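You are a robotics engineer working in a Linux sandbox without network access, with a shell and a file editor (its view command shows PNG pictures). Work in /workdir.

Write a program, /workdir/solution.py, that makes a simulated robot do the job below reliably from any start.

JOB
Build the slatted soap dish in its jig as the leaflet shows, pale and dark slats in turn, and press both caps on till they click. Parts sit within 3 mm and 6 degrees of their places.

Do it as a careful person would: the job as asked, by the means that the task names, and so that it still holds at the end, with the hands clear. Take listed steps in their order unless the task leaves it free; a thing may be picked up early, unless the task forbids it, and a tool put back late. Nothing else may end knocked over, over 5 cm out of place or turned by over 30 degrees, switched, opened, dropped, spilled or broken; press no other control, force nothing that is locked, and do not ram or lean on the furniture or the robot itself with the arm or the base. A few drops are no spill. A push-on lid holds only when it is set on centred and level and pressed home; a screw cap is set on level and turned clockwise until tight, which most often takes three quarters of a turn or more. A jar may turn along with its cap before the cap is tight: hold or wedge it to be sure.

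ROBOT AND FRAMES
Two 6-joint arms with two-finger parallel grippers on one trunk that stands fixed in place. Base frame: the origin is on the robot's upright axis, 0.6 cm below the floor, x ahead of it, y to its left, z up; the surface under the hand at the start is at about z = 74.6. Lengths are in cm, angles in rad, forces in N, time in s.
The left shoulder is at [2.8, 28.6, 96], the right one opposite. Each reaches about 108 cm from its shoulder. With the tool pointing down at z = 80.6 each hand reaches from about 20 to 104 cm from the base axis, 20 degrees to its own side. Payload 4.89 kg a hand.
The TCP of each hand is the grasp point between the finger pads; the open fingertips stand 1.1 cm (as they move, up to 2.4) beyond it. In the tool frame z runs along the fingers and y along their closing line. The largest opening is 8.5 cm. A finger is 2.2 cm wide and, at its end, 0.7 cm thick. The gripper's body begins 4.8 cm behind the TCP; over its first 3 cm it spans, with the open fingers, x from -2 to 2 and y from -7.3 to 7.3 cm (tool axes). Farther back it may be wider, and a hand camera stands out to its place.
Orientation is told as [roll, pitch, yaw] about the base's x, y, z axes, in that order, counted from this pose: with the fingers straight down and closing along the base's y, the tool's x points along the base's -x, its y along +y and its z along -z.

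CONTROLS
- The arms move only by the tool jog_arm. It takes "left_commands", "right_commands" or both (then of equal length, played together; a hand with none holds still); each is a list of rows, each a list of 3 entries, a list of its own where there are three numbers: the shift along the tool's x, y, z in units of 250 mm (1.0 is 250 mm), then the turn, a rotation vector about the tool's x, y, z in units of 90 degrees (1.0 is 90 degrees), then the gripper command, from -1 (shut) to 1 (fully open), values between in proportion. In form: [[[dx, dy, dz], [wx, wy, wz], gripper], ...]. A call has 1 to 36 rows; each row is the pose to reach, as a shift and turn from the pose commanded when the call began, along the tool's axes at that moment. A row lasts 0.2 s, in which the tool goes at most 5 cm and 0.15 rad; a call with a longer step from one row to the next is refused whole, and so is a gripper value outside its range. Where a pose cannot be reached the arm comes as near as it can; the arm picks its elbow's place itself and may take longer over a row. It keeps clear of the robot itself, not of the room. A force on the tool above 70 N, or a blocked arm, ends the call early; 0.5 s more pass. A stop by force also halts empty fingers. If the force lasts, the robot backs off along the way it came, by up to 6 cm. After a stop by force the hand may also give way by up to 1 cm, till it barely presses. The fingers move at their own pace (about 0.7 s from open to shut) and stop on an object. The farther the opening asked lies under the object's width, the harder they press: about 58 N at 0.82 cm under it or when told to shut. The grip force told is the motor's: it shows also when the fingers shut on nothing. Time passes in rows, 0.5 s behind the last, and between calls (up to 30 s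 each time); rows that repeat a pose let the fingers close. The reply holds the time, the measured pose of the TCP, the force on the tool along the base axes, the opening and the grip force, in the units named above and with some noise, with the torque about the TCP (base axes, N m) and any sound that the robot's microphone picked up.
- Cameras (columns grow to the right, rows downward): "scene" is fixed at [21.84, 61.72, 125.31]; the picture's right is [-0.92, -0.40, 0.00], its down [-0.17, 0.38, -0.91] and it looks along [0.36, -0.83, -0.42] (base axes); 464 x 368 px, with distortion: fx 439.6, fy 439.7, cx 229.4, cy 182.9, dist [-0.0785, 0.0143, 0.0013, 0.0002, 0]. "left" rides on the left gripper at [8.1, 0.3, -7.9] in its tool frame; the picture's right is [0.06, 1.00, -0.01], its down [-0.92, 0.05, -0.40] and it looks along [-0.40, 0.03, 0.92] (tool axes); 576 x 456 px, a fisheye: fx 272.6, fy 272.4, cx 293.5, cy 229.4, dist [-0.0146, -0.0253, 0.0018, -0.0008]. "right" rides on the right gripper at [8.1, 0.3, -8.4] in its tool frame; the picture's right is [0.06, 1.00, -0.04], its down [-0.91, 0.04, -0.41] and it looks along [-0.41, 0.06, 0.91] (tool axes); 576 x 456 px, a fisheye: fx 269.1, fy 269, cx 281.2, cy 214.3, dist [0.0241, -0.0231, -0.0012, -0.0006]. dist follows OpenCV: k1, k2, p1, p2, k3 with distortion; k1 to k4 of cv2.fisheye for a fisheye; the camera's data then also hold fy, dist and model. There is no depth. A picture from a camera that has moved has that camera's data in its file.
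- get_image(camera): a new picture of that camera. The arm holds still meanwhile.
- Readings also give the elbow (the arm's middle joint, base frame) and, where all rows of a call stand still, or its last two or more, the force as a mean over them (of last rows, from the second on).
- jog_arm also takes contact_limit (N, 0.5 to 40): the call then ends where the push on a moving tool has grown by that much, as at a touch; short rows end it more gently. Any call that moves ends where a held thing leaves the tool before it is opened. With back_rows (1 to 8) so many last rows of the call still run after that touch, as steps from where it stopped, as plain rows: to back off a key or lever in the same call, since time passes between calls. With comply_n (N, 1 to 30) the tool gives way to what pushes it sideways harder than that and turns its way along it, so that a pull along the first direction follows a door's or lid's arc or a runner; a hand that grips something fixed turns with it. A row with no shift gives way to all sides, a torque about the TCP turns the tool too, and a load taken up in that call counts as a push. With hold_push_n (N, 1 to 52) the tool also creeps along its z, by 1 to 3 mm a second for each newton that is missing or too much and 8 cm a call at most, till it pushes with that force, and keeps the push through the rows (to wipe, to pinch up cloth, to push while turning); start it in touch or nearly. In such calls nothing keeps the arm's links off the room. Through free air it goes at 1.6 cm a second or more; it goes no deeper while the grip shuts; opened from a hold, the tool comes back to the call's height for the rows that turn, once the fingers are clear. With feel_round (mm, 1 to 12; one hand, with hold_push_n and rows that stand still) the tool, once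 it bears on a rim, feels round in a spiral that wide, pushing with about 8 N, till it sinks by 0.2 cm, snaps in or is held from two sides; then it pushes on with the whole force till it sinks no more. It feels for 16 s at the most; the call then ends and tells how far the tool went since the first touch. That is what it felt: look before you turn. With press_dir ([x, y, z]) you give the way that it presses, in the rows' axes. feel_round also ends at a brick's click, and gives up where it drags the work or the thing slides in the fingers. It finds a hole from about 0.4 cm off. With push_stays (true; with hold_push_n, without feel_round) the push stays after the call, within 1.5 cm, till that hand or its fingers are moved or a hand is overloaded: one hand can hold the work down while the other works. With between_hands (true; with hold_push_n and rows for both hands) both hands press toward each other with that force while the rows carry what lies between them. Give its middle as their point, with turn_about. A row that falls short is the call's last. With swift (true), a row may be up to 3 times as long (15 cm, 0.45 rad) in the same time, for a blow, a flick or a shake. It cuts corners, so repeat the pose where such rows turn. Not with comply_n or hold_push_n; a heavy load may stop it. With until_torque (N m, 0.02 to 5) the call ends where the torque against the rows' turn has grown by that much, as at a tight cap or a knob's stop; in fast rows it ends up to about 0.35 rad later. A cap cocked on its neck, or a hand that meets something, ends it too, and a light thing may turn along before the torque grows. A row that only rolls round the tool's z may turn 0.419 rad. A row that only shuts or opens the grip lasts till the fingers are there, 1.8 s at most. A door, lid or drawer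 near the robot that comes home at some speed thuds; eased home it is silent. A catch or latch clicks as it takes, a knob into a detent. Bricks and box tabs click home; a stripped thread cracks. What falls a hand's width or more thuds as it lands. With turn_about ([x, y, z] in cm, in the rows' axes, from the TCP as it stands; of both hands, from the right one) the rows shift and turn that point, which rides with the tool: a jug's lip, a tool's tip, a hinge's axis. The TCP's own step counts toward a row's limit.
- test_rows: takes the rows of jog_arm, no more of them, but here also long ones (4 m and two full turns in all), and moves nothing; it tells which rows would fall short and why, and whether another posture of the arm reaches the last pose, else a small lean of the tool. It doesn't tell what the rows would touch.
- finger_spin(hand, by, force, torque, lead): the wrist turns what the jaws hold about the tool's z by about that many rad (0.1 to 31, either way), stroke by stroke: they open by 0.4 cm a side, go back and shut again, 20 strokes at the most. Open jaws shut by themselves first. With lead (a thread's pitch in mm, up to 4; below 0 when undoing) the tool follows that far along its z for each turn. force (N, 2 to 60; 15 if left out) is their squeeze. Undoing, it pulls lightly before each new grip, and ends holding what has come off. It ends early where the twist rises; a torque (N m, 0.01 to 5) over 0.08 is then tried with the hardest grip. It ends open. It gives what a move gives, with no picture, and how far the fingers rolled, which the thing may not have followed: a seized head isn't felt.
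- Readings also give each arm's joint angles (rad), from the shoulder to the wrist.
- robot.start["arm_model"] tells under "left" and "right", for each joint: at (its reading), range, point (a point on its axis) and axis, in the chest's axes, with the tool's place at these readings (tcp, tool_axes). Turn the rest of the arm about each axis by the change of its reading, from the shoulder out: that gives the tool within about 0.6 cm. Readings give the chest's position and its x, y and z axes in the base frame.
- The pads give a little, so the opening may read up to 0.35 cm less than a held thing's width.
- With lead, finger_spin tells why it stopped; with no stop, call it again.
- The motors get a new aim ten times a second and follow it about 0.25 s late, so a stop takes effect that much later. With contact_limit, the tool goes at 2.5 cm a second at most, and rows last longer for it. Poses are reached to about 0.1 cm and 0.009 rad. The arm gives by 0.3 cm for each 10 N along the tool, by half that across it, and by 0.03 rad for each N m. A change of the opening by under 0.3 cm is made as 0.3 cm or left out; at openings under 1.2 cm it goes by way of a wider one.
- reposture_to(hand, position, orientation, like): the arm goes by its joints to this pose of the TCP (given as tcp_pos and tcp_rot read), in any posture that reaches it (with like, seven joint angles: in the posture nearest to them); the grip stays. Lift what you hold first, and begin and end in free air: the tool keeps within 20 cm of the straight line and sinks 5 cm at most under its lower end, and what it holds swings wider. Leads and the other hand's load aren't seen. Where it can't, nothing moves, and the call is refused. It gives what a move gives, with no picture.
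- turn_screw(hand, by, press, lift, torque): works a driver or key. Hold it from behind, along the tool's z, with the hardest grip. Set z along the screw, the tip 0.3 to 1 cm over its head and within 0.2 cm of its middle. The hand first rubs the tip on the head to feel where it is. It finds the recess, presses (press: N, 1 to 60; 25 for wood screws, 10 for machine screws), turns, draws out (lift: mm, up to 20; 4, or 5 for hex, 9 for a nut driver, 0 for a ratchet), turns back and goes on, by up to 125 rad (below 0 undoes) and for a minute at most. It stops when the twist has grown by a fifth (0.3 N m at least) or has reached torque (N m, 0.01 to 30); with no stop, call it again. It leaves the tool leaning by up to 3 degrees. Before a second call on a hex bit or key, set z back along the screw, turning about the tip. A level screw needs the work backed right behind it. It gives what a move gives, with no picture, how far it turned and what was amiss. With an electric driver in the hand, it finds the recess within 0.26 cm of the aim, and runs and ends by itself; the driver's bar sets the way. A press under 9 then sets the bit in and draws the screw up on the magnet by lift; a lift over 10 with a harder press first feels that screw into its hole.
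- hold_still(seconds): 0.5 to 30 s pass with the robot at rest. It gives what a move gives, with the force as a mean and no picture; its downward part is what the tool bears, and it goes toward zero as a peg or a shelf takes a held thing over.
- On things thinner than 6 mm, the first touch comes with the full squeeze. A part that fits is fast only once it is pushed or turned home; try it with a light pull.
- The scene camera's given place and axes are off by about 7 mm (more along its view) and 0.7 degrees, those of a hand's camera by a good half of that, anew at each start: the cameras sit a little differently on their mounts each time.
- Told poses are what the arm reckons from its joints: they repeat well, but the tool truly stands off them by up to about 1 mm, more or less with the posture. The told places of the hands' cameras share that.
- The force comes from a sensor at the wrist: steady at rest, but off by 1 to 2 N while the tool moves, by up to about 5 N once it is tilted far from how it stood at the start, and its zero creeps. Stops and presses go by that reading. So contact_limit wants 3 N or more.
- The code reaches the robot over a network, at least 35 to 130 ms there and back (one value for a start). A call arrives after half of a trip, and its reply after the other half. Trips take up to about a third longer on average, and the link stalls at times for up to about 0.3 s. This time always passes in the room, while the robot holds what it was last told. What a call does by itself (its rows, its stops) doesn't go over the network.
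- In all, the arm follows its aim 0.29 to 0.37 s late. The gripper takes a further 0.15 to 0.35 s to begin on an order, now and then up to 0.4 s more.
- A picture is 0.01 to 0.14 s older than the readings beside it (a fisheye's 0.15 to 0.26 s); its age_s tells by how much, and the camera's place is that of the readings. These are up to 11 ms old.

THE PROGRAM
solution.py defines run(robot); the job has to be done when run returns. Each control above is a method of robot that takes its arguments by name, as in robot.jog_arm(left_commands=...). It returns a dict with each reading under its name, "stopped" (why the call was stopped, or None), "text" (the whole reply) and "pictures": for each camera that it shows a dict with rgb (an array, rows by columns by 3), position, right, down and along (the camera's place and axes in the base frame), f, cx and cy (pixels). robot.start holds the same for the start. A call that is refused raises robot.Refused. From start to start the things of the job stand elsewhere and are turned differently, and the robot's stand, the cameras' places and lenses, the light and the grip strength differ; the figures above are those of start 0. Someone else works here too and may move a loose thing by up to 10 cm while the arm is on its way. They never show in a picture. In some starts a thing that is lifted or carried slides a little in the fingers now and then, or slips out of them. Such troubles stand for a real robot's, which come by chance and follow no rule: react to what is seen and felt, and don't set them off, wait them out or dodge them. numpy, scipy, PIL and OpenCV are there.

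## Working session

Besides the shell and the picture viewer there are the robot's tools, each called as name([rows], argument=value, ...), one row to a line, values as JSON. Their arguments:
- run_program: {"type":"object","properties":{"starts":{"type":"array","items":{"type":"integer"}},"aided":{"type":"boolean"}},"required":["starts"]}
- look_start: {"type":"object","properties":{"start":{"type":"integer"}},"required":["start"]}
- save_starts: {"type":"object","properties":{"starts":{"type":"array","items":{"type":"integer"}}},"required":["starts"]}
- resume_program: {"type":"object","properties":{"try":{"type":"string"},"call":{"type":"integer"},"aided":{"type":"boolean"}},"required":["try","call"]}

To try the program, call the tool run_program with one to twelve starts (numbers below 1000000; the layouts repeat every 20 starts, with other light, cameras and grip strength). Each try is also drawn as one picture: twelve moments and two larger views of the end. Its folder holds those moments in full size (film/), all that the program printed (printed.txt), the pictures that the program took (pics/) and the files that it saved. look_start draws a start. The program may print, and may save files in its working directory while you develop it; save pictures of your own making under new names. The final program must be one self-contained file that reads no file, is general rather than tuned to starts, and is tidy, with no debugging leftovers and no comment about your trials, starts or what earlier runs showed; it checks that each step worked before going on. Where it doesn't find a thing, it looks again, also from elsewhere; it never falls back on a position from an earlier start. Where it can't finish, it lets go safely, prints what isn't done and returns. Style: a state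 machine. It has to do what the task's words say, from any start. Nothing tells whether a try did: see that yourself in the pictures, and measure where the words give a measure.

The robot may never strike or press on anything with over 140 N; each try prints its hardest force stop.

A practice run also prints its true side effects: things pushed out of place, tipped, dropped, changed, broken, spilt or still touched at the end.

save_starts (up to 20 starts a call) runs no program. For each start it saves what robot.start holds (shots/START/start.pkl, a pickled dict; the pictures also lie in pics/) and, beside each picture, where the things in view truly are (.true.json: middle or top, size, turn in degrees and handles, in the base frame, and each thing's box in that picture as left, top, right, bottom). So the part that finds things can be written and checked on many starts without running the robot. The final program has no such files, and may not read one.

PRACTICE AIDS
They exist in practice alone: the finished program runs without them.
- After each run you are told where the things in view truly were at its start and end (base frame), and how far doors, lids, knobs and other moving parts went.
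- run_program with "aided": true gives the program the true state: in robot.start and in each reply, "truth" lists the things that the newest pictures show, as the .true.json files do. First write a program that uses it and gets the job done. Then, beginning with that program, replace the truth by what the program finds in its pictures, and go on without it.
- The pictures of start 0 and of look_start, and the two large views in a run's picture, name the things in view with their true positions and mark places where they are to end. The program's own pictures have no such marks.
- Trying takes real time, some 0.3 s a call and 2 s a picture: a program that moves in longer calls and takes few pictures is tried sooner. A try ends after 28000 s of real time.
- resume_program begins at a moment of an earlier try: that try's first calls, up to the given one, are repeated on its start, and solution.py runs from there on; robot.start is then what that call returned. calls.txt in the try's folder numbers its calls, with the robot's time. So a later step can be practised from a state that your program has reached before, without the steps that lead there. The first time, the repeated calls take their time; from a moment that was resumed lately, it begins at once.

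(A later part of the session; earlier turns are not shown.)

View /workdir/v/lay.png

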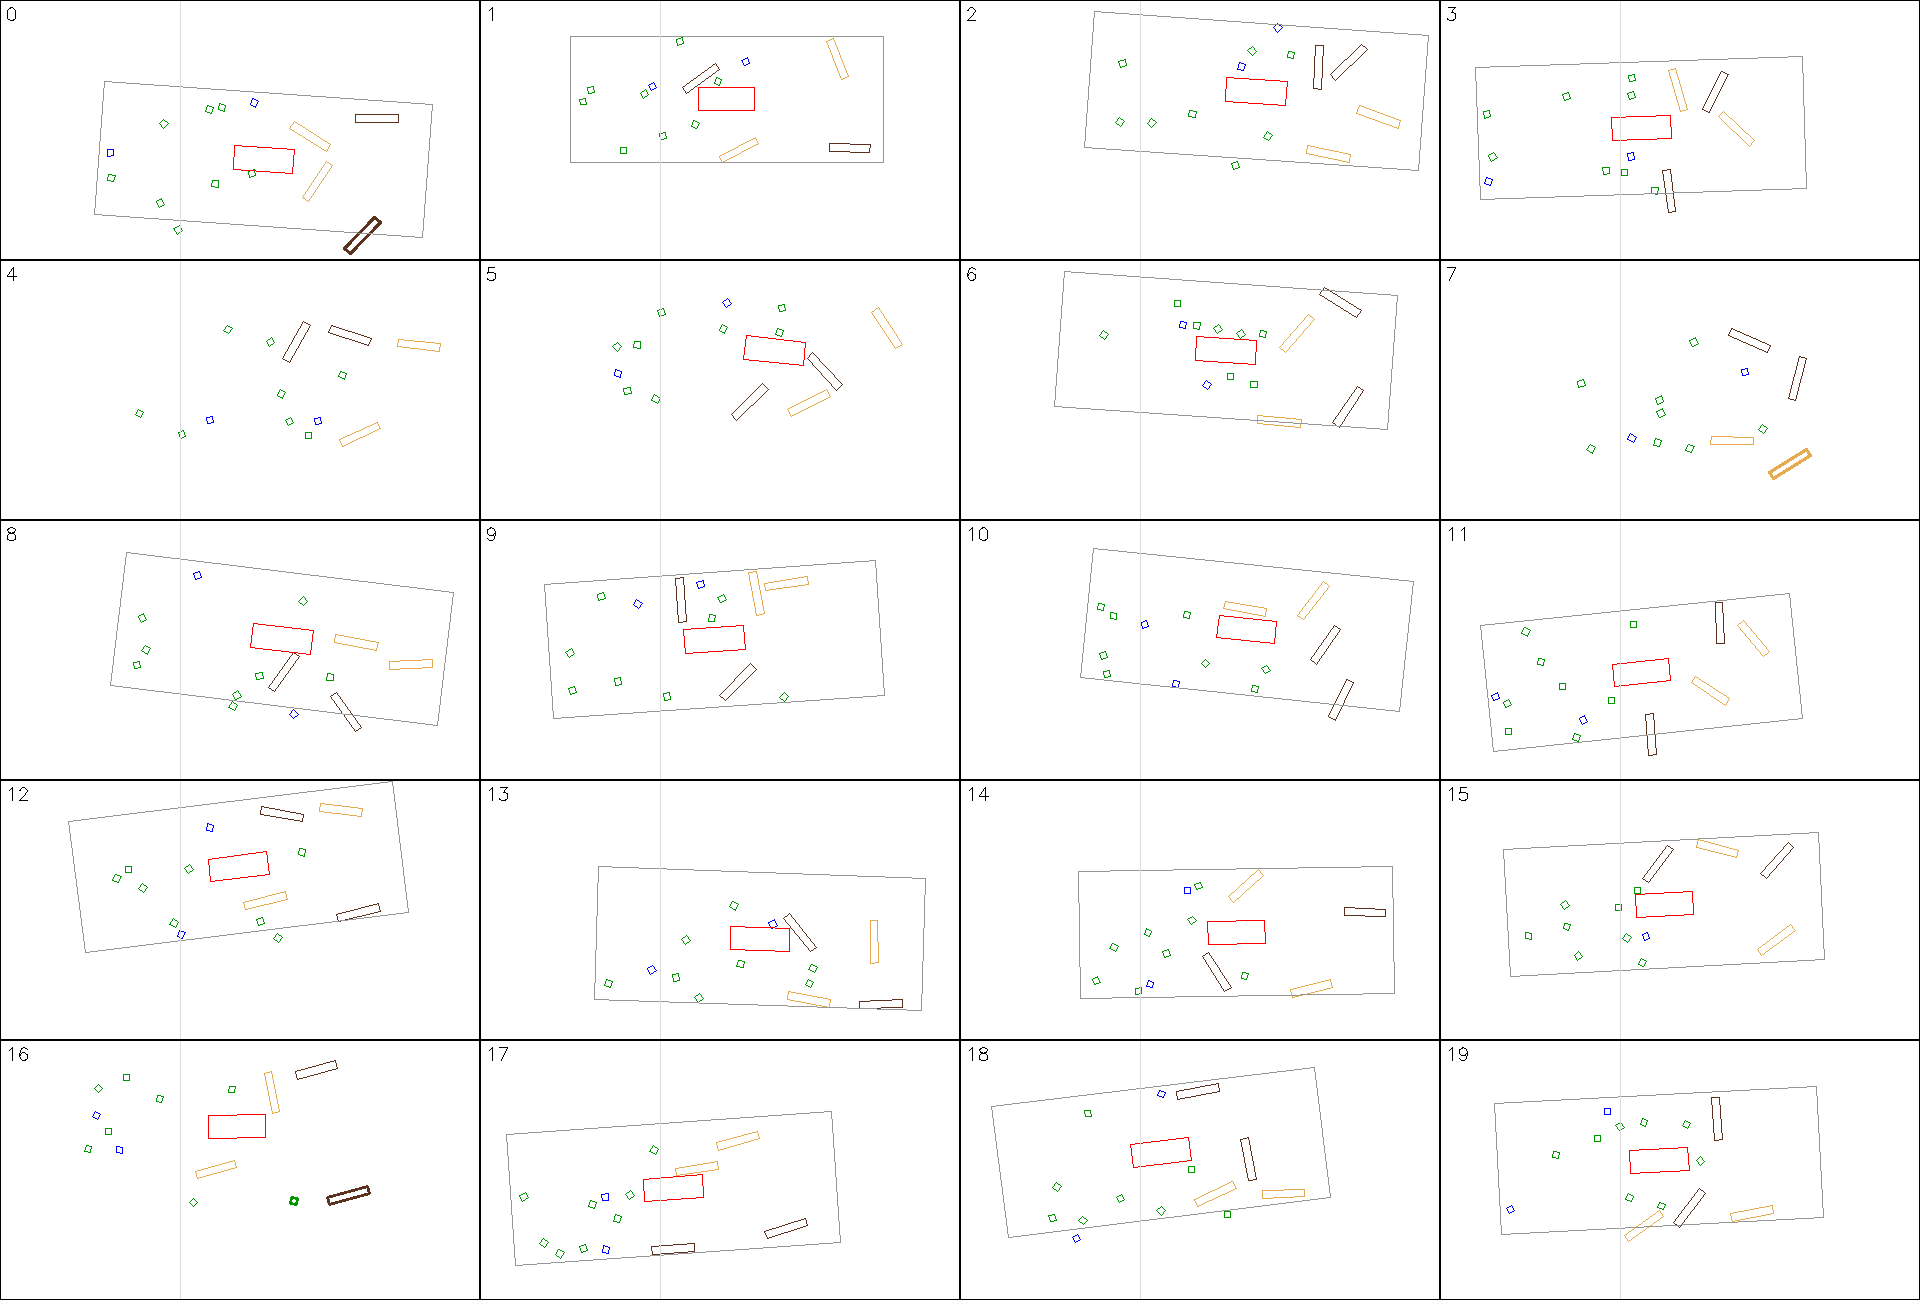

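look_start(start=2)

```text
clock: 0.0
left_tcp_pos: [62.91, 18.33, 101.95]
left_tcp_rot: [0.0, -0.002, 0.0]
left_wrist_force: [0.0, 0.0, 0.0]
left_torque: [0.0, 0.0, 0.0]
left_opening: 8.51
left_grip_force: 0.1
left_joint angles: [0.175, 0.295, 0.0, 1.546, 1.843, 1.571, 0.175]
left_elbow: [18.08, 39.21, 136.69]
right_tcp_pos: [53.2, -42.05, 100.72]
right_tcp_rot: [0.002, 0.0, 0.0]
right_wrist_force: [0.0, 0.0, 0.0]
right_torque: [0.0, 0.0, 0.0]
right_opening: 8.51
right_grip_force: 0.1
right_joint angles: [-0.29, -0.035, 0.0, 1.96, 1.923, 1.569, -0.29]
right_elbow: [4.8, -40.9, 138.49]
chest position: [-0.02, -0.01, 96.01]
chest axes: [[1.0, 0.0, 0.0], [0.0, 1.0, 0.0], [0.0, 0.0, 1.0]]
pictures: runs/002_start2/pics/000_scene.png, runs/002_start2/pics/000_right.png, runs/002_start2/pics/000_left.png
```

```bash
cd /workdir; mkdir -p dev; cat > dev/lib0.py <<'E'
import numpy as np, cv2, pickle
from scipy.spatial.transform import Rotation as Rot
R0=np.diag([-1.,1.,-1.])
def Rrpy(r): return Rot.from_euler('xyz',r).as_matrix()@R0
class Arm:
    def __init__(s,robot,name):
        s.r=robot;s.n=name;s.g=1.0;s.take(robot.start)
        s.g=min(1,s.open/4.25-1)
        s.cp=s.p.copy();s.cR=s.R.copy()
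    def take(s,d):
        s.d=d;s.p=np.array(d[s.n+'_tcp_pos']);s.R=Rrpy(d[s.n+'_tcp_rot']);s.F=np.array(d[s.n+'_wrist_force']);s.open=d[s.n+'_opening']
    def rows(s,p,R,g,step=4.5,n=None):
        dp=s.cR.T@(np.array(p)-s.cp);w=Rot.from_matrix(s.cR.T@R).as_rotvec()
        n=n or max(1,int(np.ceil(max(np.linalg.norm(dp)/step,np.linalg.norm(w)/0.14))))
        return [[list(dp*k/n/25),list(w*k/n/(np.pi/2)),g] for k in range(1,n+1)]
    def go(s,p=None,R=None,op=None,step=4.5,hold=0,**kw):
        p=s.cp if p is None else np.array(p,float);R=s.cR if R is None else R
        if op is not None: s.g=float(np.clip(op/4.25-1,-1,1))
        rows=s.rows(p,R,s.g,step);rows+= [rows[-1]]*hold
        d=s.r.jog_arm(**{s.n+'_commands':rows},**kw);s.take(d)
        s.cp=p.copy();s.cR=R.copy()
        if d['stopped']: s.cp=s.p.copy();s.cR=s.R.copy()
        print(s.n,'t',d['clock'],'cmd',np.round(p,2),'at',s.p,'rot',d[s.n+'_tcp_rot'],'F',s.F,'T',d[s.n+'_torque'],'op',s.open,'gf',d[s.n+'_grip_force'],d['stopped'])
        return d
    def pic(s,cam=None):
        d=s.r.get_image(camera=cam or s.n);LOG.append(d);pickle.dump(LOG,open('log.pkl','wb'));return d
LOG=[]
E
cat dev/lib0.py > solution.py; cat >> solution.py <<'E'
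def run(robot):
    a=Arm(robot,'right')
    print(robot.start['truth'])
    d=a.go([75,-21,102],Rrpy([0,-0.6,0]));print(d['text'],d.keys(),d['pictures'].keys())
    d=a.pic();print(d['text'],d.keys())
    for y in (-14,-28):
      for z,x in ((99,84),(90,79)):
        a.go([x,y,z+3],Rrpy([0,-0.6,0]));a.pic()
    a.go([70,-21,102],Rrpy([0,0,0]))
    a.go([65.2,-20.9,95]);a.pic()
    a.go([65.2,-20.9,89]);a.pic();a.pic('scene')
    a.go([70.9,-32.6,89])
    a.go([70.9,-32.6,83],Rrpy([0,0,np.radians(58)]));a.pic()
    a.go([70.9,-32.6,79]);a.pic()
    a.go([70.9,-32.6,95]);
    a.go([79.3,-18.6,95],Rrpy([0,0,0]));a.pic()
    a.go([79.3,-18.6,82]);a.pic();a.pic('scene')
    a.go(op=3,hold=3);a.pic()
    a.go(op=0,hold=3);a.pic()
    a.go([79.3,-18.6,95]);
E
```

```text
(no output)
```

run_program(starts=[0], aided=true)

```text
start 0: the program ran to its end; ended at 30 s after 32 calls; force stops 0; side effects: none; picture: runs/003_start0/film.png
truly, at the start (base frame, cm): spacer bead middle [47.6, 0.4, 75.1], turned -53.0 degrees; spacer bead middle [60.5, 17.2, 75.9], turned -104.0 degrees; pale slat middle [59.6, -34.4, 76.0], turned -34.0 degrees; spacer bead middle [61.6, -18.0, 75.9], turned -75.0 degrees; spacer bead middle [77.6, -7.3, 75.9], turned -110.0 degrees; dark slat middle [46.1, -45.7, 75.9], turned 136.0 degrees; spacer bead middle [59.1, -8.8, 75.9], turned 85.0 degrees; spacer bead middle [78.1, -10.5, 75.9], turned -15.0 degrees; pale slat middle [70.9, -32.6, 76.0], turned 58.0 degrees; spacer bead middle [74.1, 4.1, 75.9], turned -46.0 degrees; spacer bead middle [54.3, 4.9, 75.9], turned -153.0 degrees; dark slat middle [75.3, -49.3, 76.0], turned 90.0 degrees; dowel cap middle [66.8, 17.4, 76.2], turned -88.0 degrees; dowel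 cap middle [79.3, -18.6, 76.2], turned -25.0 degrees; dowelled slat middle [65.2, -20.9, 80.7], turned -94.0 degrees; soap dish work board middle [65.2, -20.9, 75.7], turned -94.0 degrees
truly, at the end (base frame, cm): spacer bead middle [47.6, 0.4, 75.1], turned -53.0 degrees; spacer bead middle [60.5, 17.2, 75.9], turned -104.0 degrees; pale slat middle [59.6, -34.4, 76.0], turned -34.0 degrees; spacer bead middle [61.6, -18.0, 75.9], turned -75.0 degrees; spacer bead middle [77.6, -7.3, 75.9], turned -110.0 degrees; dark slat middle [46.1, -45.7, 75.9], turned 136.0 degrees; spacer bead middle [59.1, -8.8, 75.9], turned 85.0 degrees; spacer bead middle [78.1, -10.5, 75.9], turned -15.0 degrees; pale slat middle [70.9, -32.6, 76.0], turned 58.0 degrees; spacer bead middle [74.1, 4.1, 75.9], turned -46.0 degrees; spacer bead middle [54.3, 4.9, 75.9], turned -153.0 degrees; dark slat middle [75.3, -49.3, 76.0], turned 90.0 degrees; dowel cap middle [66.8, 17.4, 76.2], turned -88.0 degrees; dowel cap middle [79.3, -18.6, 76.2], turned -25.0 degrees; soap dish leaflet middle [96.4, -18.2, 87.9], turned -90.0 degrees; dowelled slat middle [65.2, -20.9, 80.7], turned -94.0 degrees
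osition', 'chest axes', 'truth', 'pictures']) dict_keys([])
taken dict_keys(['stopped', 'text', 'taken', 'truth', 'pictures'])
right t 3.3 cmd [ 84. -14. 102.] at [ 83.95 -14.   101.98] rot [-0.002, -0.595, -0.002] F [ 0.1 -0.3 -0.5] T [0.02, -0.05, 0.05] op 8.52 gf 0.2 None
right t 4.8 cmd [ 79. -14.  93.] at [ 79.01 -14.04  93.03] rot [0.0, -0.601, -0.002] F [0.4 0.1 0. ] T [0.02, 0.04, 0.04] op 8.52 gf 0.1 None
right t 6.6 cmd [ 84. -28. 102.] at [ 83.99 -27.99 101.98] rot [0.002, -0.597, -0.002] F [ 0.6 -0.8 -0.3] T [0.09, 0.04, 0.09] op 8.52 gf 0.0 None
right t 8.1 cmd [ 79. -28.  93.] at [ 79.01 -27.96  92.99] rot [0.0, -0.601, -0.002] F [ 1.  -0.2  0. ] T [0.02, 0.08, 0.06] op 8.52 gf 0.0 None
right t 10.1 cmd [ 70. -21. 102.] at [ 69.94 -21.01 102.09] rot [0.0, 0.0, -0.002] F [ 0.   0.1 -0.3] T [-0.01, -0.04, 0.01] op 8.52 gf 0.1 None
right t 11.3 cmd [ 65.2 -20.9  95. ] at [ 65.22 -20.95  95.  ] rot [0.0, 0.0, -0.002] F [0.  0.2 0.1] T [-0.04, 0.02, 0.01] op 8.52 gf 0.0 None
right t 12.7 cmd [ 65.2 -20.9  89. ] at [ 65.21 -20.94  89.01] rot [0.0, 0.0, -0.002] F [-0.1  0.   0.2] T [-0.01, -0.04, -0.02] op 8.52 gf 0.2 None
right t 14.3 cmd [ 70.9 -32.6  89. ] at [ 70.88 -32.67  88.97] rot [0.004, 0.002, -0.002] F [-0.2  0.1  0.1] T [-0.04, -0.03, 0.0] op 8.52 gf 0.1 None
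right t 16.7 cmd [ 70.9 -32.6  83. ] at [ 70.89 -32.66  83.03] rot [0.004, 0.0, 1.014] F [ 0.2  0.1 -0.1] T [-0.03, 0.01, 0.0] op 8.52 gf 0.0 None
right t 17.9 cmd [ 70.9 -32.6  79. ] at [ 70.94 -32.62  79.04] rot [0.003, 0.002, 1.012] F [-0.3 -0.2  0. ] T [0.05, -0.04, 0.01] op 8.52 gf 0.0 None
right t 19.6 cmd [ 70.9 -32.6  95. ] at [ 70.85 -32.65  94.96] rot [0.003, 0.0, 1.012] F [-0.1  0.6 -0.1] T [-0.09, -0.01, -0.02] op 8.52 gf 0.2 None
right t 22.2 cmd [ 79.3 -18.6  95. ] at [ 79.21 -18.62  95.01] rot [-0.002, -0.004, 0.001] F [0.1 0.1 0.4] T [-0.06, 0.0, 0.01] op 8.52 gf 0.0 None
right t 23.8 cmd [ 79.3 -18.6  82. ] at [ 79.22 -18.62  82.01] rot [-0.002, -0.004, 0.003] F [ 0.1  0.1 -0.1] T [-0.03, 0.0, 0.02] op 8.52 gf 0.0 None
right t 26.5 cmd [ 79.3 -18.6  82. ] at [ 79.25 -18.62  82.  ] rot [-0.002, -0.004, 0.003] F [ 0.1  0.2 -0.2] T [-0.05, 0.01, 0.02] op 3.04 gf 0.0 None
right t 28.6 cmd [ 79.3 -18.6  82. ] at [ 79.25 -18.62  82.  ] rot [-0.002, -0.004, 0.003] F [0.3 0.5 0. ] T [-0.08, 0.02, 0.01] op 0.0 gf 46.6 None
right t 30.1 cmd [ 79.3 -18.6  95. ] at [ 79.28 -18.62  95.01] rot [-0.002, -0.005, 0.003] F [ 0.   0.2 -0.2] T [-0.02, -0.02, -0.01] op 0.0 gf 46.7 None
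```

```bash
cd /workdir; ls runs/003_start0 runs/003_start0/*/; head -c 5000 runs/003_start0/printed.txt | tail -c 2800; head -5 runs/003_start0/calls.txt; cat > dev/mont.py <<'E'
import sys
from PIL import Image
out=sys.argv[1];n=int(sys.argv[2]);sc=float(sys.argv[3]);fs=sys.argv[4:]
ims=[Image.open(f).convert('RGB') for f in fs]
ims=[i.resize((int(i.width*sc),int(i.height*sc)),Image.LANCZOS) for i in ims]
w=max(i.width for i in ims);h=max(i.height for i in ims)
m=Image.new('RGB',(w*n,h*((len(ims)+n-1)//n)))
for i,im in enumerate(ims): m.paste(im,(i%n*w,i//n*h))
m.save(out)
E
python dev/mont.py v/a.png 4 0.85 runs/003_start0/pics/*.png
```

```text
runs/003_start0:
calls.txt
film
film.png
log.pkl
pics
printed.txt
solution.py

runs/003_start0/film/:
00_0s.png
01_7s.png
02_7s.png
03_13s.png
04_13s.png
05_18s.png
06_18s.png
07_24s.png
08_24s.png
09_30s.png
10_30s.png
11_30s.png

runs/003_start0/pics/:
000_left.json
000_left.png
000_right.json
000_right.png
000_scene.json
000_scene.png
002_right.json
002_right.png
004_right.json
004_right.png
006_right.json
006_right.png
009_right.json
009_right.png
011_right.json
011_right.png
014_right.json
014_right.png
017_right.json
017_right.png
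018_scene.json
018_scene.png
021_right.json
021_right.png
023_right.json
023_right.png
027_right.json
027_right.png
030_right.json
030_right.png
031_scene.json
031_scene.png
033_right.json
033_right.png
035_right.json
035_right.png
rot [0.0, -0.595, -0.002] F [ 0.2 -0.4 -0.1] T [0.03, -0.03, 0.06] op 8.52 gf 0.1 None
clock: 1.7
left_tcp_pos: [53.39, 17.13, 110.42]
left_tcp_rot: [0.002, 0.0, 0.0]
left_wrist_force: [-0.4, -0.1, -0.3]
left_torque: [0.02, -0.06, -0.01]
left_opening: 8.52
left_grip_force: 0.1
left_joint angles: [0.23, 0.066, 0.0, 1.6, 1.667, 1.573, 0.232]
left_elbow: [8.61, 40.72, 138.4]
right_tcp_pos: [74.91, -20.99, 101.98]
right_tcp_rot: [0.0, -0.595, -0.002]
right_wrist_force: [0.2, -0.4, -0.1]
right_torque: [0.03, -0.03, 0.06]
right_opening: 8.52
right_grip_force: 0.1
right_joint angles: [0.134, 0.365, 0.0, 1.717, 2.674, 1.648, 0.113]
right_elbow: [21.0, -39.3, 135.71]
right joints allow a turn about the tool's z of: [2.793, -3.142]
chest position: [0.01, -0.0, 96.01]
chest axes: [[1.0, 0.0001, -0.0001], [-0.0001, 1.0, 0.0], [0.0001, 0.0, 1.0]] dict_keys(['stopped', 'text', 'clock', 'left_tcp_pos', 'left_tcp_rot', 'left_wrist_force', 'left_torque', 'left_opening', 'left_grip_force', 'left_joint angles', 'left_elbow', 'right_tcp_pos', 'right_tcp_rot', 'right_wrist_force', 'right_torque', 'right_opening', 'right_grip_force', 'right_joint angles', 'right_elbow', "right joints allow a turn about the tool's z of", 'chest position', 'chest axes', 'truth', 'pictures']) dict_keys([])
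taken dict_keys(['stopped', 'text', 'taken', 'truth', 'pictures'])
right t 3.3 cmd [ 84. -14. 102.] at [ 83.95 -14.   101.98] rot [-0.002, -0.595, -0.002] F [ 0.1 -0.3 -0.5] T [0.02, -0.05, 0.05] op 8.52 gf 0.2 None
right t 4.8 cmd [ 79. -14.  93.] at [ 79.01 -14.04  93.03] rot [0.0, -0.601, -0.002] F [0.4 0.1 0. ] T [0.02, 0.04, 0.04] op 8.52 gf 0.1 None
right t 6.6 cmd [ 84. -28. 102.] at [ 83.99 -27.99 101.98] rot [0.002, -0.597, -0.002] F [ 0.6 -0.8 -0.3] T [0.09, 0.04, 0.09] op 8.52 gf 0.0 None
right t 8.1 cmd [ 79. -28.  93.] at [ 79.01 -27.96  92.99] rot [0.0, -0.601, -0.002] F [ 1.  -0.2  0. ] T [0.02, 0.08, 0.06] op 8.52 gf 0.0 None
right t 10.1 cmd [ 70. -21. 102.] at [ 69.94 -21.01 102.09] rot [0.0, 0.0, -0.002] F [ 0.   0.1 -0.3] T [-0.01, -0.04, 0.01] op 8.52 gf 0.1 None
right t 11.3 cmd [ 65.2 -20.9  95. ] at [ 65.22 -20.95  95.  ] rot [0.0, 0.0, -0.002] F [0.  0.2 0.1] T [-0.04, 0.02, 0.01] op 8.52 gf 0.0 None
right t 12.7 cmd [ 65.2 -20.9  89. ] at [ 65.21 -20.94  89.01] rot [0.0, 0.0, -0.002] F [-0.1  0.   0.2] T [-0.01, -0.04, -0.02] op 8.52 gf 0.2 None
right t 14.3 cmd [ 70.9 -32.6  89. ] at [ 70.88 -32.67  88.97] rot [0.004, 0.002, -0.002] F [-0.2  0.1  0.1] T [-0.04, -0.03, 0.0] op 8.52 gf 0.1 None
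right t 16.7 cmd [ 70.9 -32.6  83. ] at [ 70.89 -32.66  83.03] rot [0.004, 0.0, 1.014] F [ 0.2  0.1 -0.1] T [-0.03, 0.01, 0.0] op 8.52 gf 0.0 None
right t 17.9 cmd [ 70.9 -32.6  79. ] at [ 70.94 -32.62  79.04] rot [0.003, 0.002, 1.012] F [-0.3 -0.2  0. ] T [0.05, -0.04, 0.011 1.7 s jog_arm
2 1.9 s get_image
3 3.3 s jog_arm
4 3.4 s get_image
5 4.8 s jog_arm
```

View /workdir/v/a.png

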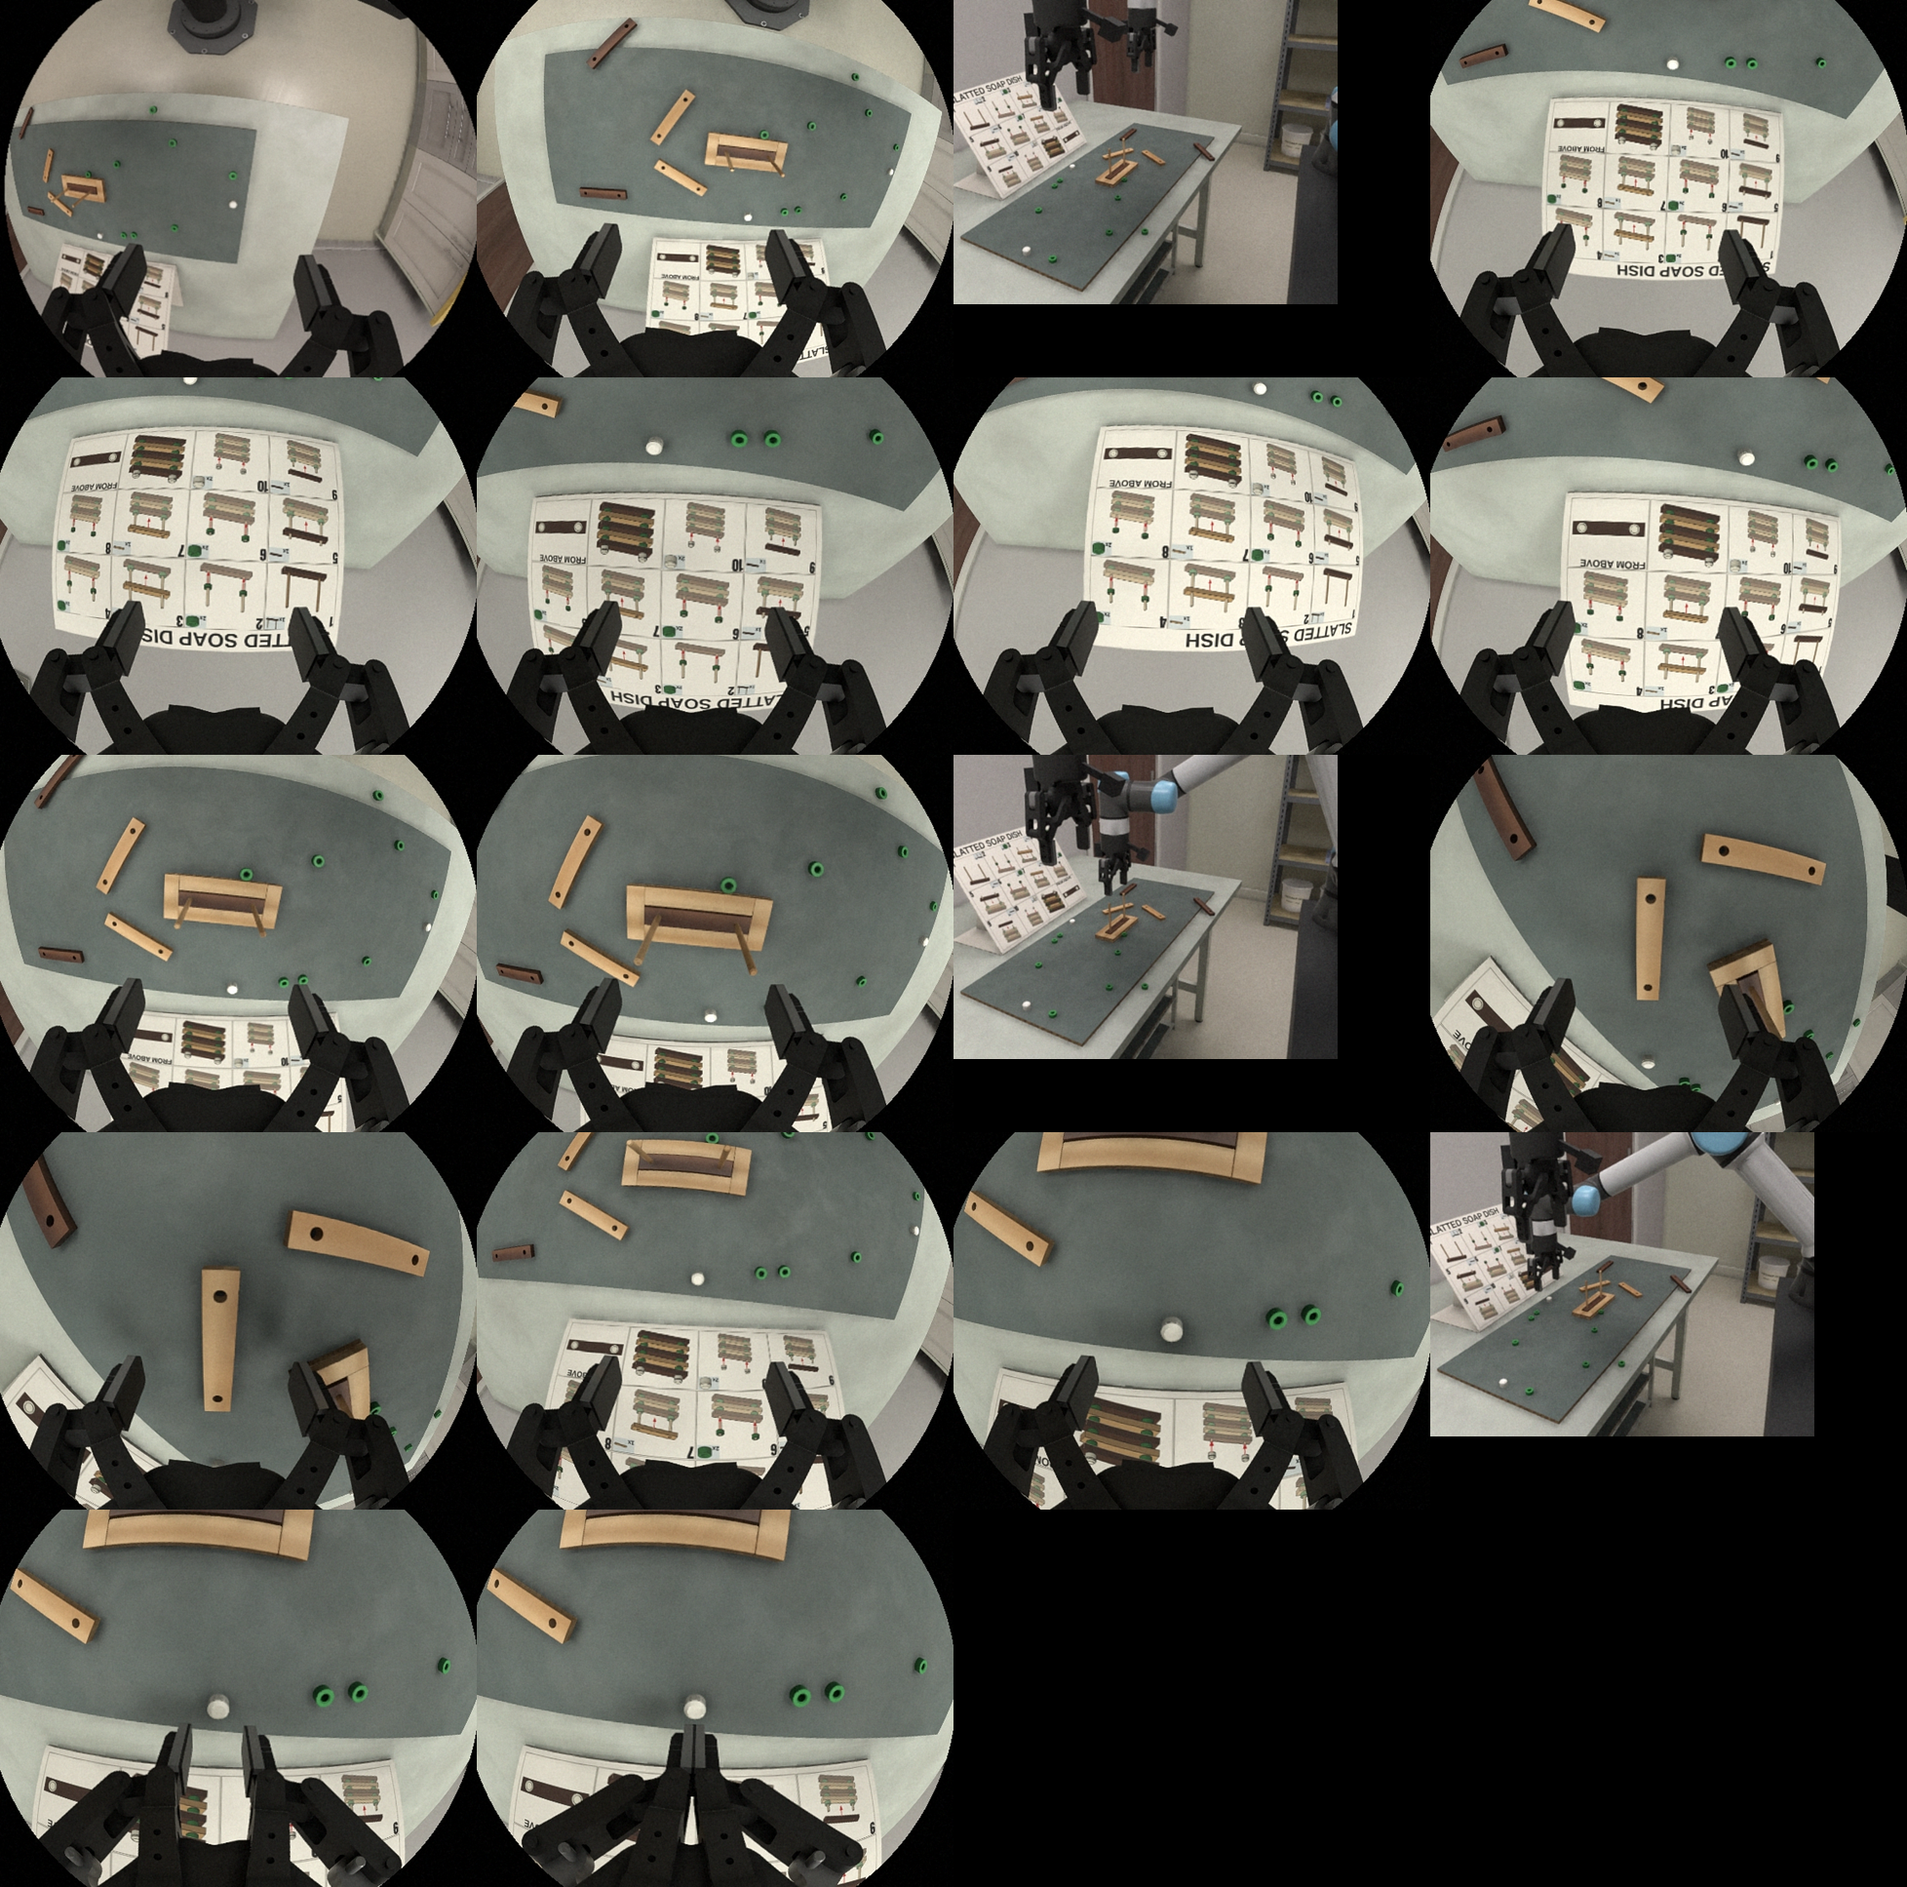

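```bash
cd /workdir; python -c "
from PIL import Image
d='runs/003_start0/pics/'
a=Image.open(d+'004_right.png').crop((55,50,425,345)).rotate(180).resize((1295,1032),Image.LANCZOS);a.save('v/a.png')
b=Image.open(d+'017_right.png').crop((170,135,370,285)).resize((1000,750),Image.BICUBIC)
c=Image.open(d+'033_right.png').crop((220,200,460,275)).resize((1000,312),Image.BICUBIC)
m=Image.new('RGB',(1000,1062));m.paste(b,(0,0));m.paste(c,(0,750));m.save('v/b.png')
import pickle
L=pickle.load(open('runs/003_start0/log.pkl','rb'))
print([t for t in L[1]['truth'] if 'leaf' in t['name']])
"
```

```text
[{'name': 'soap dish leaflet', 'centre': [96.4, -18.2, 87.9], 'size': [42.0, 19.3, 26.5], 'yaw': -90.0, 'tilt': 0, 'foot_top_z': [74.6, 101.2]}]
```

View /workdir/v/a.png

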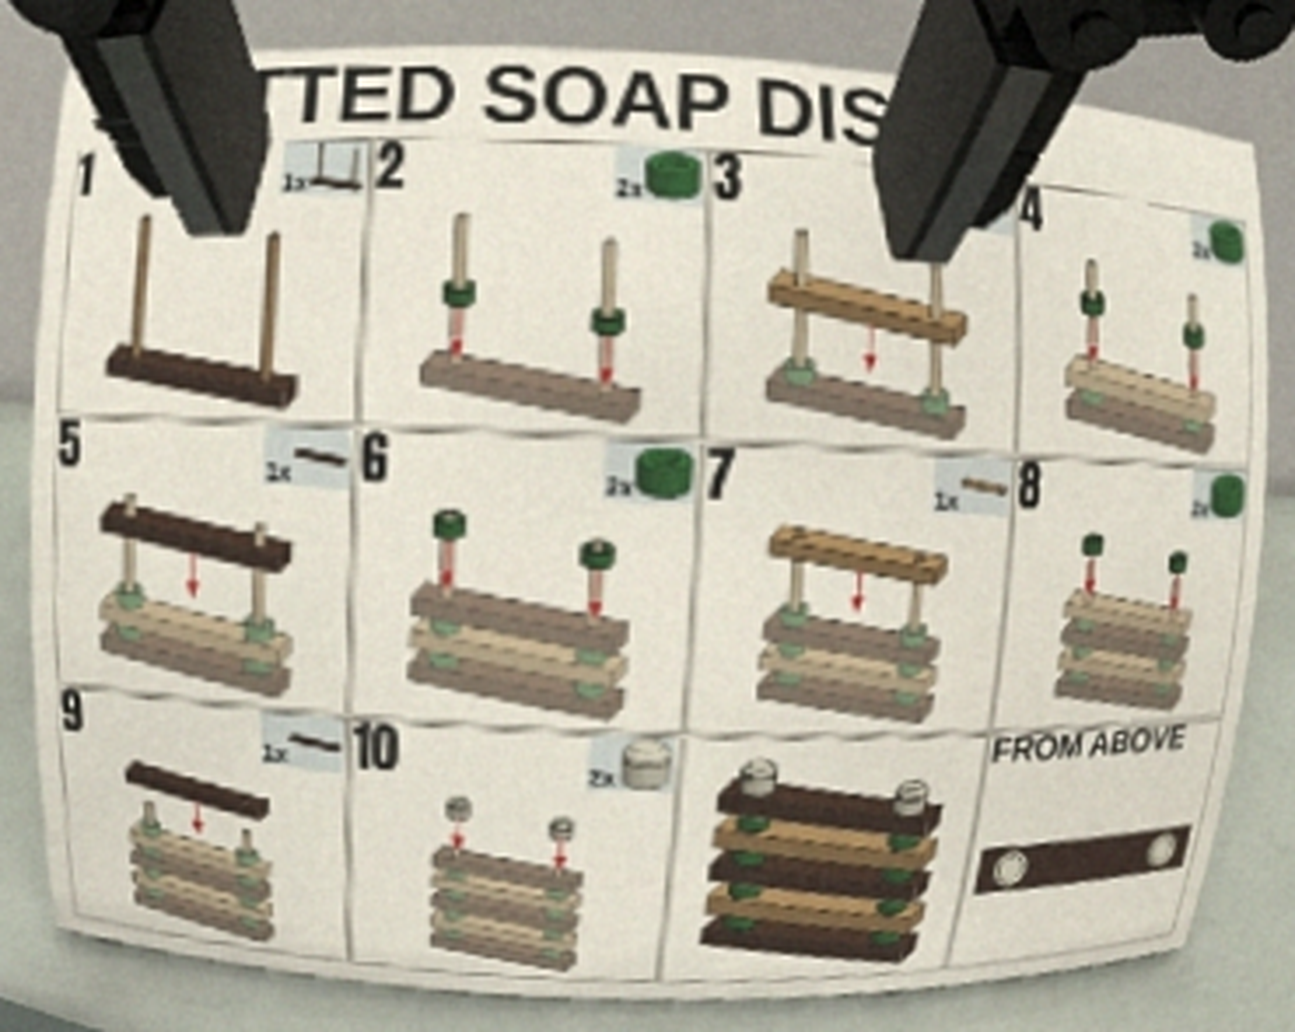

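View /workdir/v/b.png

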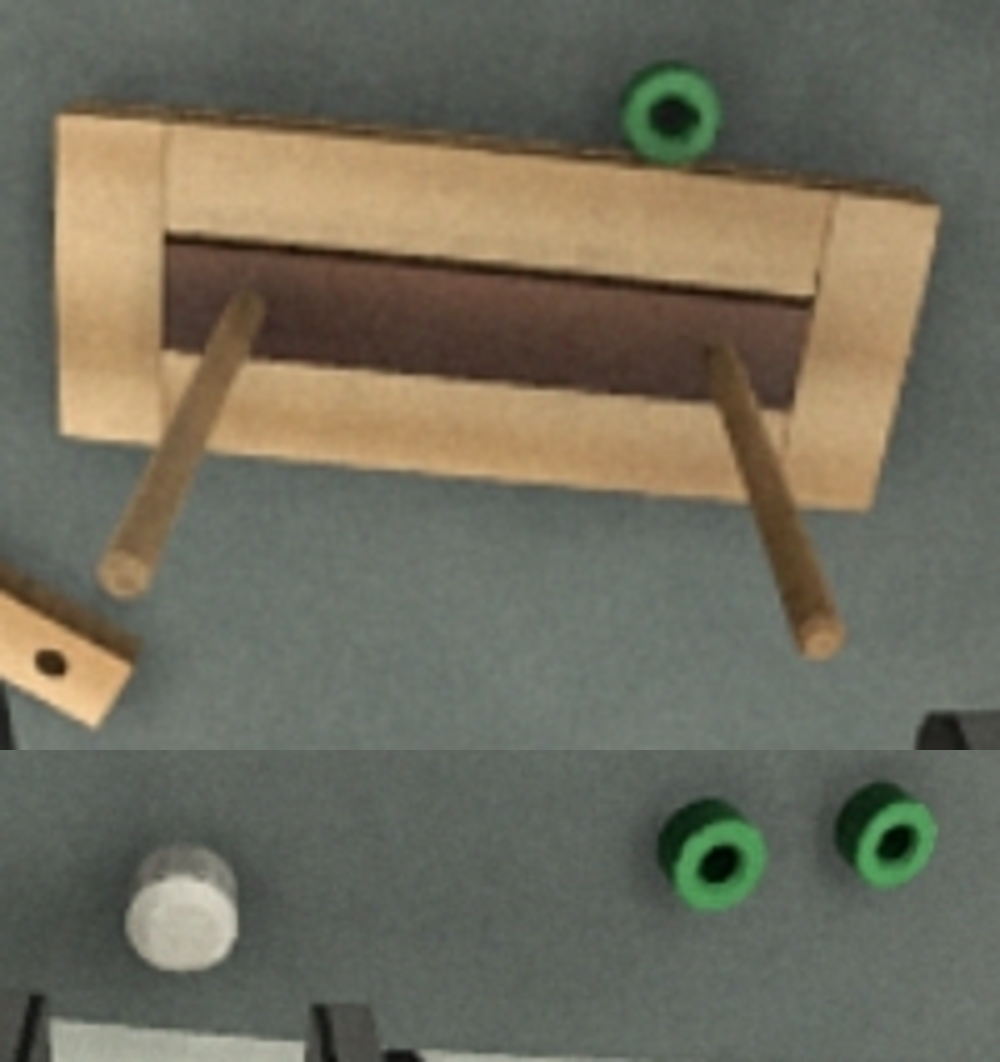

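save_starts(starts=[20,21,22,35,36,40,41,55,56,60,1000,1001,1015,1016,77777,30,37,50,57,32])

```text
shots/20: start.pkl, pics/000_scene.true.json, pics/000_right.true.json, pics/000_left.true.json
shots/21: start.pkl, pics/000_scene.true.json, pics/000_right.true.json, pics/000_left.true.json
shots/22: start.pkl, pics/000_scene.true.json, pics/000_right.true.json, pics/000_left.true.json
shots/35: start.pkl, pics/000_scene.true.json, pics/000_right.true.json, pics/000_left.true.json
shots/36: start.pkl, pics/000_scene.true.json, pics/000_right.true.json, pics/000_left.true.json
shots/40: start.pkl, pics/000_scene.true.json, pics/000_right.true.json, pics/000_left.true.json
shots/41: start.pkl, pics/000_scene.true.json, pics/000_right.true.json, pics/000_left.true.json
shots/55: start.pkl, pics/000_scene.true.json, pics/000_right.true.json, pics/000_left.true.json
shots/56: start.pkl, pics/000_scene.true.json, pics/000_right.true.json, pics/000_left.true.json
shots/60: start.pkl, pics/000_scene.true.json, pics/000_right.true.json, pics/000_left.true.json
shots/1000: start.pkl, pics/000_scene.true.json, pics/000_right.true.json, pics/000_left.true.json
shots/1001: start.pkl, pics/000_scene.true.json, pics/000_right.true.json, pics/000_left.true.json
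shots/1015: start.pkl, pics/000_scene.true.json, pics/000_right.true.json, pics/000_left.true.json
shots/1016: start.pkl, pics/000_scene.true.json, pics/000_right.true.json, pics/000_left.true.json
shots/77777: start.pkl, pics/000_scene.true.json, pics/000_right.true.json, pics/000_left.true.json
shots/30: start.pkl, pics/000_scene.true.json, pics/000_right.true.json, pics/000_left.true.json
shots/37: start.pkl, pics/000_scene.true.json, pics/000_right.true.json, pics/000_left.true.json
shots/50: start.pkl, pics/000_scene.true.json, pics/000_right.true.json, pics/000_left.true.json
shots/57: start.pkl, pics/000_scene.true.json, pics/000_right.true.json, pics/000_left.true.json
shots/32: start.pkl, pics/000_scene.true.json, pics/000_right.true.json, pics/000_left.true.json
```

```bash
cd /workdir; cat > dev/cmp.py <<'E'
import json,pickle,os
def T(s):
    th={}
    for c in ['scene','left','right']:
        for t in json.load(open(f'shots/{s}/pics/000_{c}.true.json'))['things']:
            th[(t['name'],tuple(t['centre']))]=t
    return [th[k] for k in sorted(th)]
for s in sorted(map(int,os.listdir('shots')),key=lambda s:(s%20,s)):
    if s%20 in(0,1,15,16,17):
        print(s,' '.join(f"{t['name'][:1]}{t['name'].split()[1][0]}{t['centre'][0]:.0f},{t['centre'][1]:.0f}"+(f"/T{t['tilt']}" if t['tilt'] else '') for t in T(s)),T(s)[0]['size'])
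E
python dev/cmp.py
```

```text
0 ds46,-46/T9 ds75,-49 dc67,17 dc79,-19 ds65,-21 ps60,-34 ps71,-33 sd65,-21 sb48,0 sb54,5 sb59,-9 sb60,17 sb62,-18 sb74,4 sb78,-7 sb78,-10 [10.8, 2.0, 1.0]
20 ds46,-46/T9 ds75,-49 dc67,17 dc79,-19 ds65,-21 ps60,-34 ps71,-33 sd65,-21 sb48,0 sb54,5 sb59,-9 sb60,17 sb62,-18 sb74,4 sb78,-7 sb78,-10 [10.8, 2.0, 1.0]
40 ds46,-46/T9 ds75,-49 dc67,17 dc79,-19 ds65,-21 ps60,-34 ps71,-33 sd65,-21 sb48,0 sb54,5 sb59,-9 sb60,17 sb62,-18 sb74,4 sb78,-7 sb78,-10 [10.8, 2.0, 1.0]
60 ds46,-46/T9 ds75,-49 dc67,17 dc79,-19 ds65,-21 ps60,-34 ps71,-33 sd65,-21 sb48,0 sb54,5 sb59,-9 sb60,17 sb62,-18 sb74,4 sb78,-7 sb78,-10 [10.8, 2.0, 1.0]
1000 ds46,-46/T9 ds75,-49 dc67,17 dc79,-19 ds65,-21 ps60,-34 ps71,-33 sd65,-21 sb48,0 sb54,5 sb59,-9 sb60,17 sb62,-18 sb74,4 sb78,-7 sb78,-10 [10.8, 2.0, 1.0]
1 ds68,-47 ds85,-10 dc83,2 dc90,-21 ds80,-17 ps68,-20 ps90,-44 sd80,-17 sb67,9 sb71,-1 sb74,-9 sb80,19 sb82,4 sb82,17 sb85,-14 sb95,-5 [10.2, 1.9, 0.9]
21 ds68,-47 ds85,-10 dc83,2 dc90,-21 ds80,-17 ps68,-20 ps90,-44 sd80,-17 sb67,9 sb71,-1 sb74,-9 sb80,19 sb82,4 sb82,17 sb85,-14 sb95,-5 [10.2, 1.9, 0.9]
41 ds68,-47 ds85,-10 dc83,2 dc90,-21 ps68,-20 ps90,-44 sb67,9 sb71,-1 sb74,-9 sb80,19 sb82,4 sb82,17 sb85,-14 sb95,-5 [10.2, 1.9, 0.9]
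1001 ds68,-47 ds85,-10 dc83,2 dc90,-21 ds80,-17 ps68,-20 ps90,-44 sd80,-17 sb67,9 sb71,-1 sb74,-9 sb80,19 sb82,4 sb82,17 sb85,-14 sb95,-5 [10.2, 1.9, 0.9]
15 ds84,-10 ds85,-39 dc66,-6 ds74,-11 ps65,-39 ps88,-24 sd74,-11 sb59,-6 sb61,10 sb66,-2 sb66,23 sb68,13 sb73,0 sb74,14 sb77,-4 [10.3, 1.9, 0.9]
35 ds84,-10 ds85,-39 dc66,-6 dc85,7 ds74,-11 ps65,-39 ps88,-24 sd74,-11 sb59,-6 sb61,10 sb66,-2 sb66,23 sb68,13 sb73,0 sb74,14 sb77,-4 [10.3, 1.9, 0.9]
55 ds84,-9 ds85,-39 dc66,-6 dc85,7 ds74,-11 ps65,-39 ps88,-24 sd74,-11 sb59,-6 sb61,10 sb66,-2 sb66,23 sb68,13 sb73,0 sb74,14 sb77,-4 [10.3, 1.9, 0.9]
1015 ds84,-10 ds85,-39 dc66,-6 dc85,7 ds74,-11 ps65,-39 ps88,-24 sd74,-11 sb59,-6 sb61,10 sb66,-2 sb66,23 sb68,13 sb73,0 sb74,14 sb77,-4 [10.3, 1.9, 0.9]
16 ds66,-42/T13 ds98,-34 dc78,15 dc86,21 ds83,-14 ps73,-9 ps92,-23 sb64,-3 sb65,-28/T180 sb78,23 sb82,18 sb90,5 sb93,-13 sb93,20 sb96,13 [10.3, 1.9, 0.9]
36 ds66,-42/T13 ds98,-34 dc78,15 dc86,21 ds83,-14 ps73,-9 ps92,-23 sb64,-3 sb65,-29/T180 sb78,23 sb82,18 sb90,5 sb93,-13 sb93,20 sb96,13 [10.3, 1.9, 0.9]
56 ds66,-42/T13 ds98,-34 dc78,15 dc86,21 ds83,-14 ps73,-9 ps92,-23 sd83,-14 sb64,-3 sb65,-28/T180 sb78,23 sb82,18 sb90,5 sb93,-13 sb93,20 sb96,13 [10.3, 1.9, 0.9]
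1016 ds66,-42/T13 ds98,-34 dc78,15 dc86,21 ds83,-14 ps73,-9 ps92,-23 sd83,-14 sb64,-3 sb65,-28/T180 sb78,23 sb82,18 sb90,5 sb93,-13 sb93,20 sb96,13 [10.3, 1.9, 0.9]
17 ds53,-3 ds58,-32 dc53,14 dc66,14 ds68,-3 ps73,-9 ps80,-20 sd68,-3 sb52,25 sb53,19 sb54,29 sb60,11 sb64,17 sb66,34 sb66,8 sb77,1 [10.7, 1.9, 1.0]
37 ds53,-3 ds58,-32 dc53,13 dc66,14 ds68,-3 ps73,-9 ps80,-20 sd68,-3 sb52,25 sb53,19 sb54,29 sb60,11 sb64,17 sb66,34 sb66,8 sb77,1 [10.7, 1.9, 1.0]
57 ds53,-3 ds58,-32 dc53,14 dc66,14 ds68,-3 ps73,-9 ps80,-20 sd68,-3 sb52,25 sb53,19 sb54,29 sb60,11 sb64,17 sb66,34 sb66,8 sb77,1 [10.7, 1.9, 1.0]
77777 ds53,-3 ds58,-32 dc53,13 dc66,14 ds68,-3 ps73,-9 ps80,-20 sd68,-3 sb52,25 sb53,19 sb54,29 sb60,11 sb64,17 sb66,34 sb66,8 sb77,1 [10.7, 1.9, 1.0]
```

```bash
cd /workdir; cat > dev/cam0.py <<'E'
import numpy as np, cv2
class View:
    def __init__(s,pic):
        s.rgb=np.asarray(pic['rgb']).astype(np.float32)
        s.c=np.array(pic['position'],float)
        R=np.column_stack([pic['right'],pic['down'],pic['along']]);u,_,vt=np.linalg.svd(R);s.R=u@vt
        s.f=np.array([pic['f'],pic['fy']]);s.c0=np.array([pic['cx'],pic['cy']]);s.k=np.array(pic['dist'])
    def project(s,P):
        q=(np.asarray(P,float)-s.c)@s.R
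        r=np.hypot(q[...,0],q[...,1])+1e-12;t=np.arctan2(r,q[...,2]);t2=t*t;k=s.k
        td=t*(1+t2*(k[0]+t2*(k[1]+t2*(k[2]+t2*k[3]))))
        return q[...,:2]*(td/r)[...,None]*s.f+s.c0
    def sample(s,P):
        uv=s.project(P).astype(np.float32)
        return cv2.remap(s.rgb,uv[...,0],uv[...,1],cv2.INTER_CUBIC)
    def rect(s,c,yaw,L,W,res):
        u=np.array([np.cos(yaw),np.sin(yaw),0]);v=np.array([-u[1],u[0],0])
        a,b=np.meshgrid(np.arange(-L,L+1e-9,res),np.arange(-W,W+1e-9,res))
        return s.sample(np.array(c)+a[...,None]*u+b[...,None]*v)
E
cat > dev/t1.py <<'E'
import sys;sys.path.insert(0,'dev')
from cam0 import *
import pickle
L=pickle.load(open('runs/003_start0/log.pkl','rb'))
V=[View(d['pictures']['right']) for d in L if 'right' in d['pictures']]
print(L[7].keys(),{k:v for k,v in L[8]['pictures']['right'].items() if k!='rgb'})
ims=[V[7].rect([70.9,-32.6,76.47],np.radians(58),8,1.8,0.0125),V[8].rect([70.9,-32.6,76.47],np.radians(58),8,1.8,0.0125),V[6].rect([65.2,-20.9,76.8],np.radians(-94),8,4.6,0.0125)]
im=np.vstack(ims).clip(0,255).astype(np.uint8)[...,::-1].copy()
for i in range(17): im[:,i*80:i*80+1][::4]=255
cv2.imwrite('v/a.png',im)
E
python dev/t1.py
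```

```text
dict_keys(['stopped', 'text', 'taken', 'truth', 'pictures']) {'position': array([ 66.31, -39.61,  91.33]), 'right': array([-0.8772,  0.4782,  0.0415]), 'down': array([0.4507, 0.791 , 0.4136]), 'along': array([ 0.165 ,  0.3815, -0.9095]), 'f': 269.1, 'cx': 281.2, 'cy': 214.3, 'fy': 269.0, 'dist': array([ 0.0241, -0.0231, -0.0012, -0.0006]), 'model': 'fisheye', 'age_s': 0.221}
```

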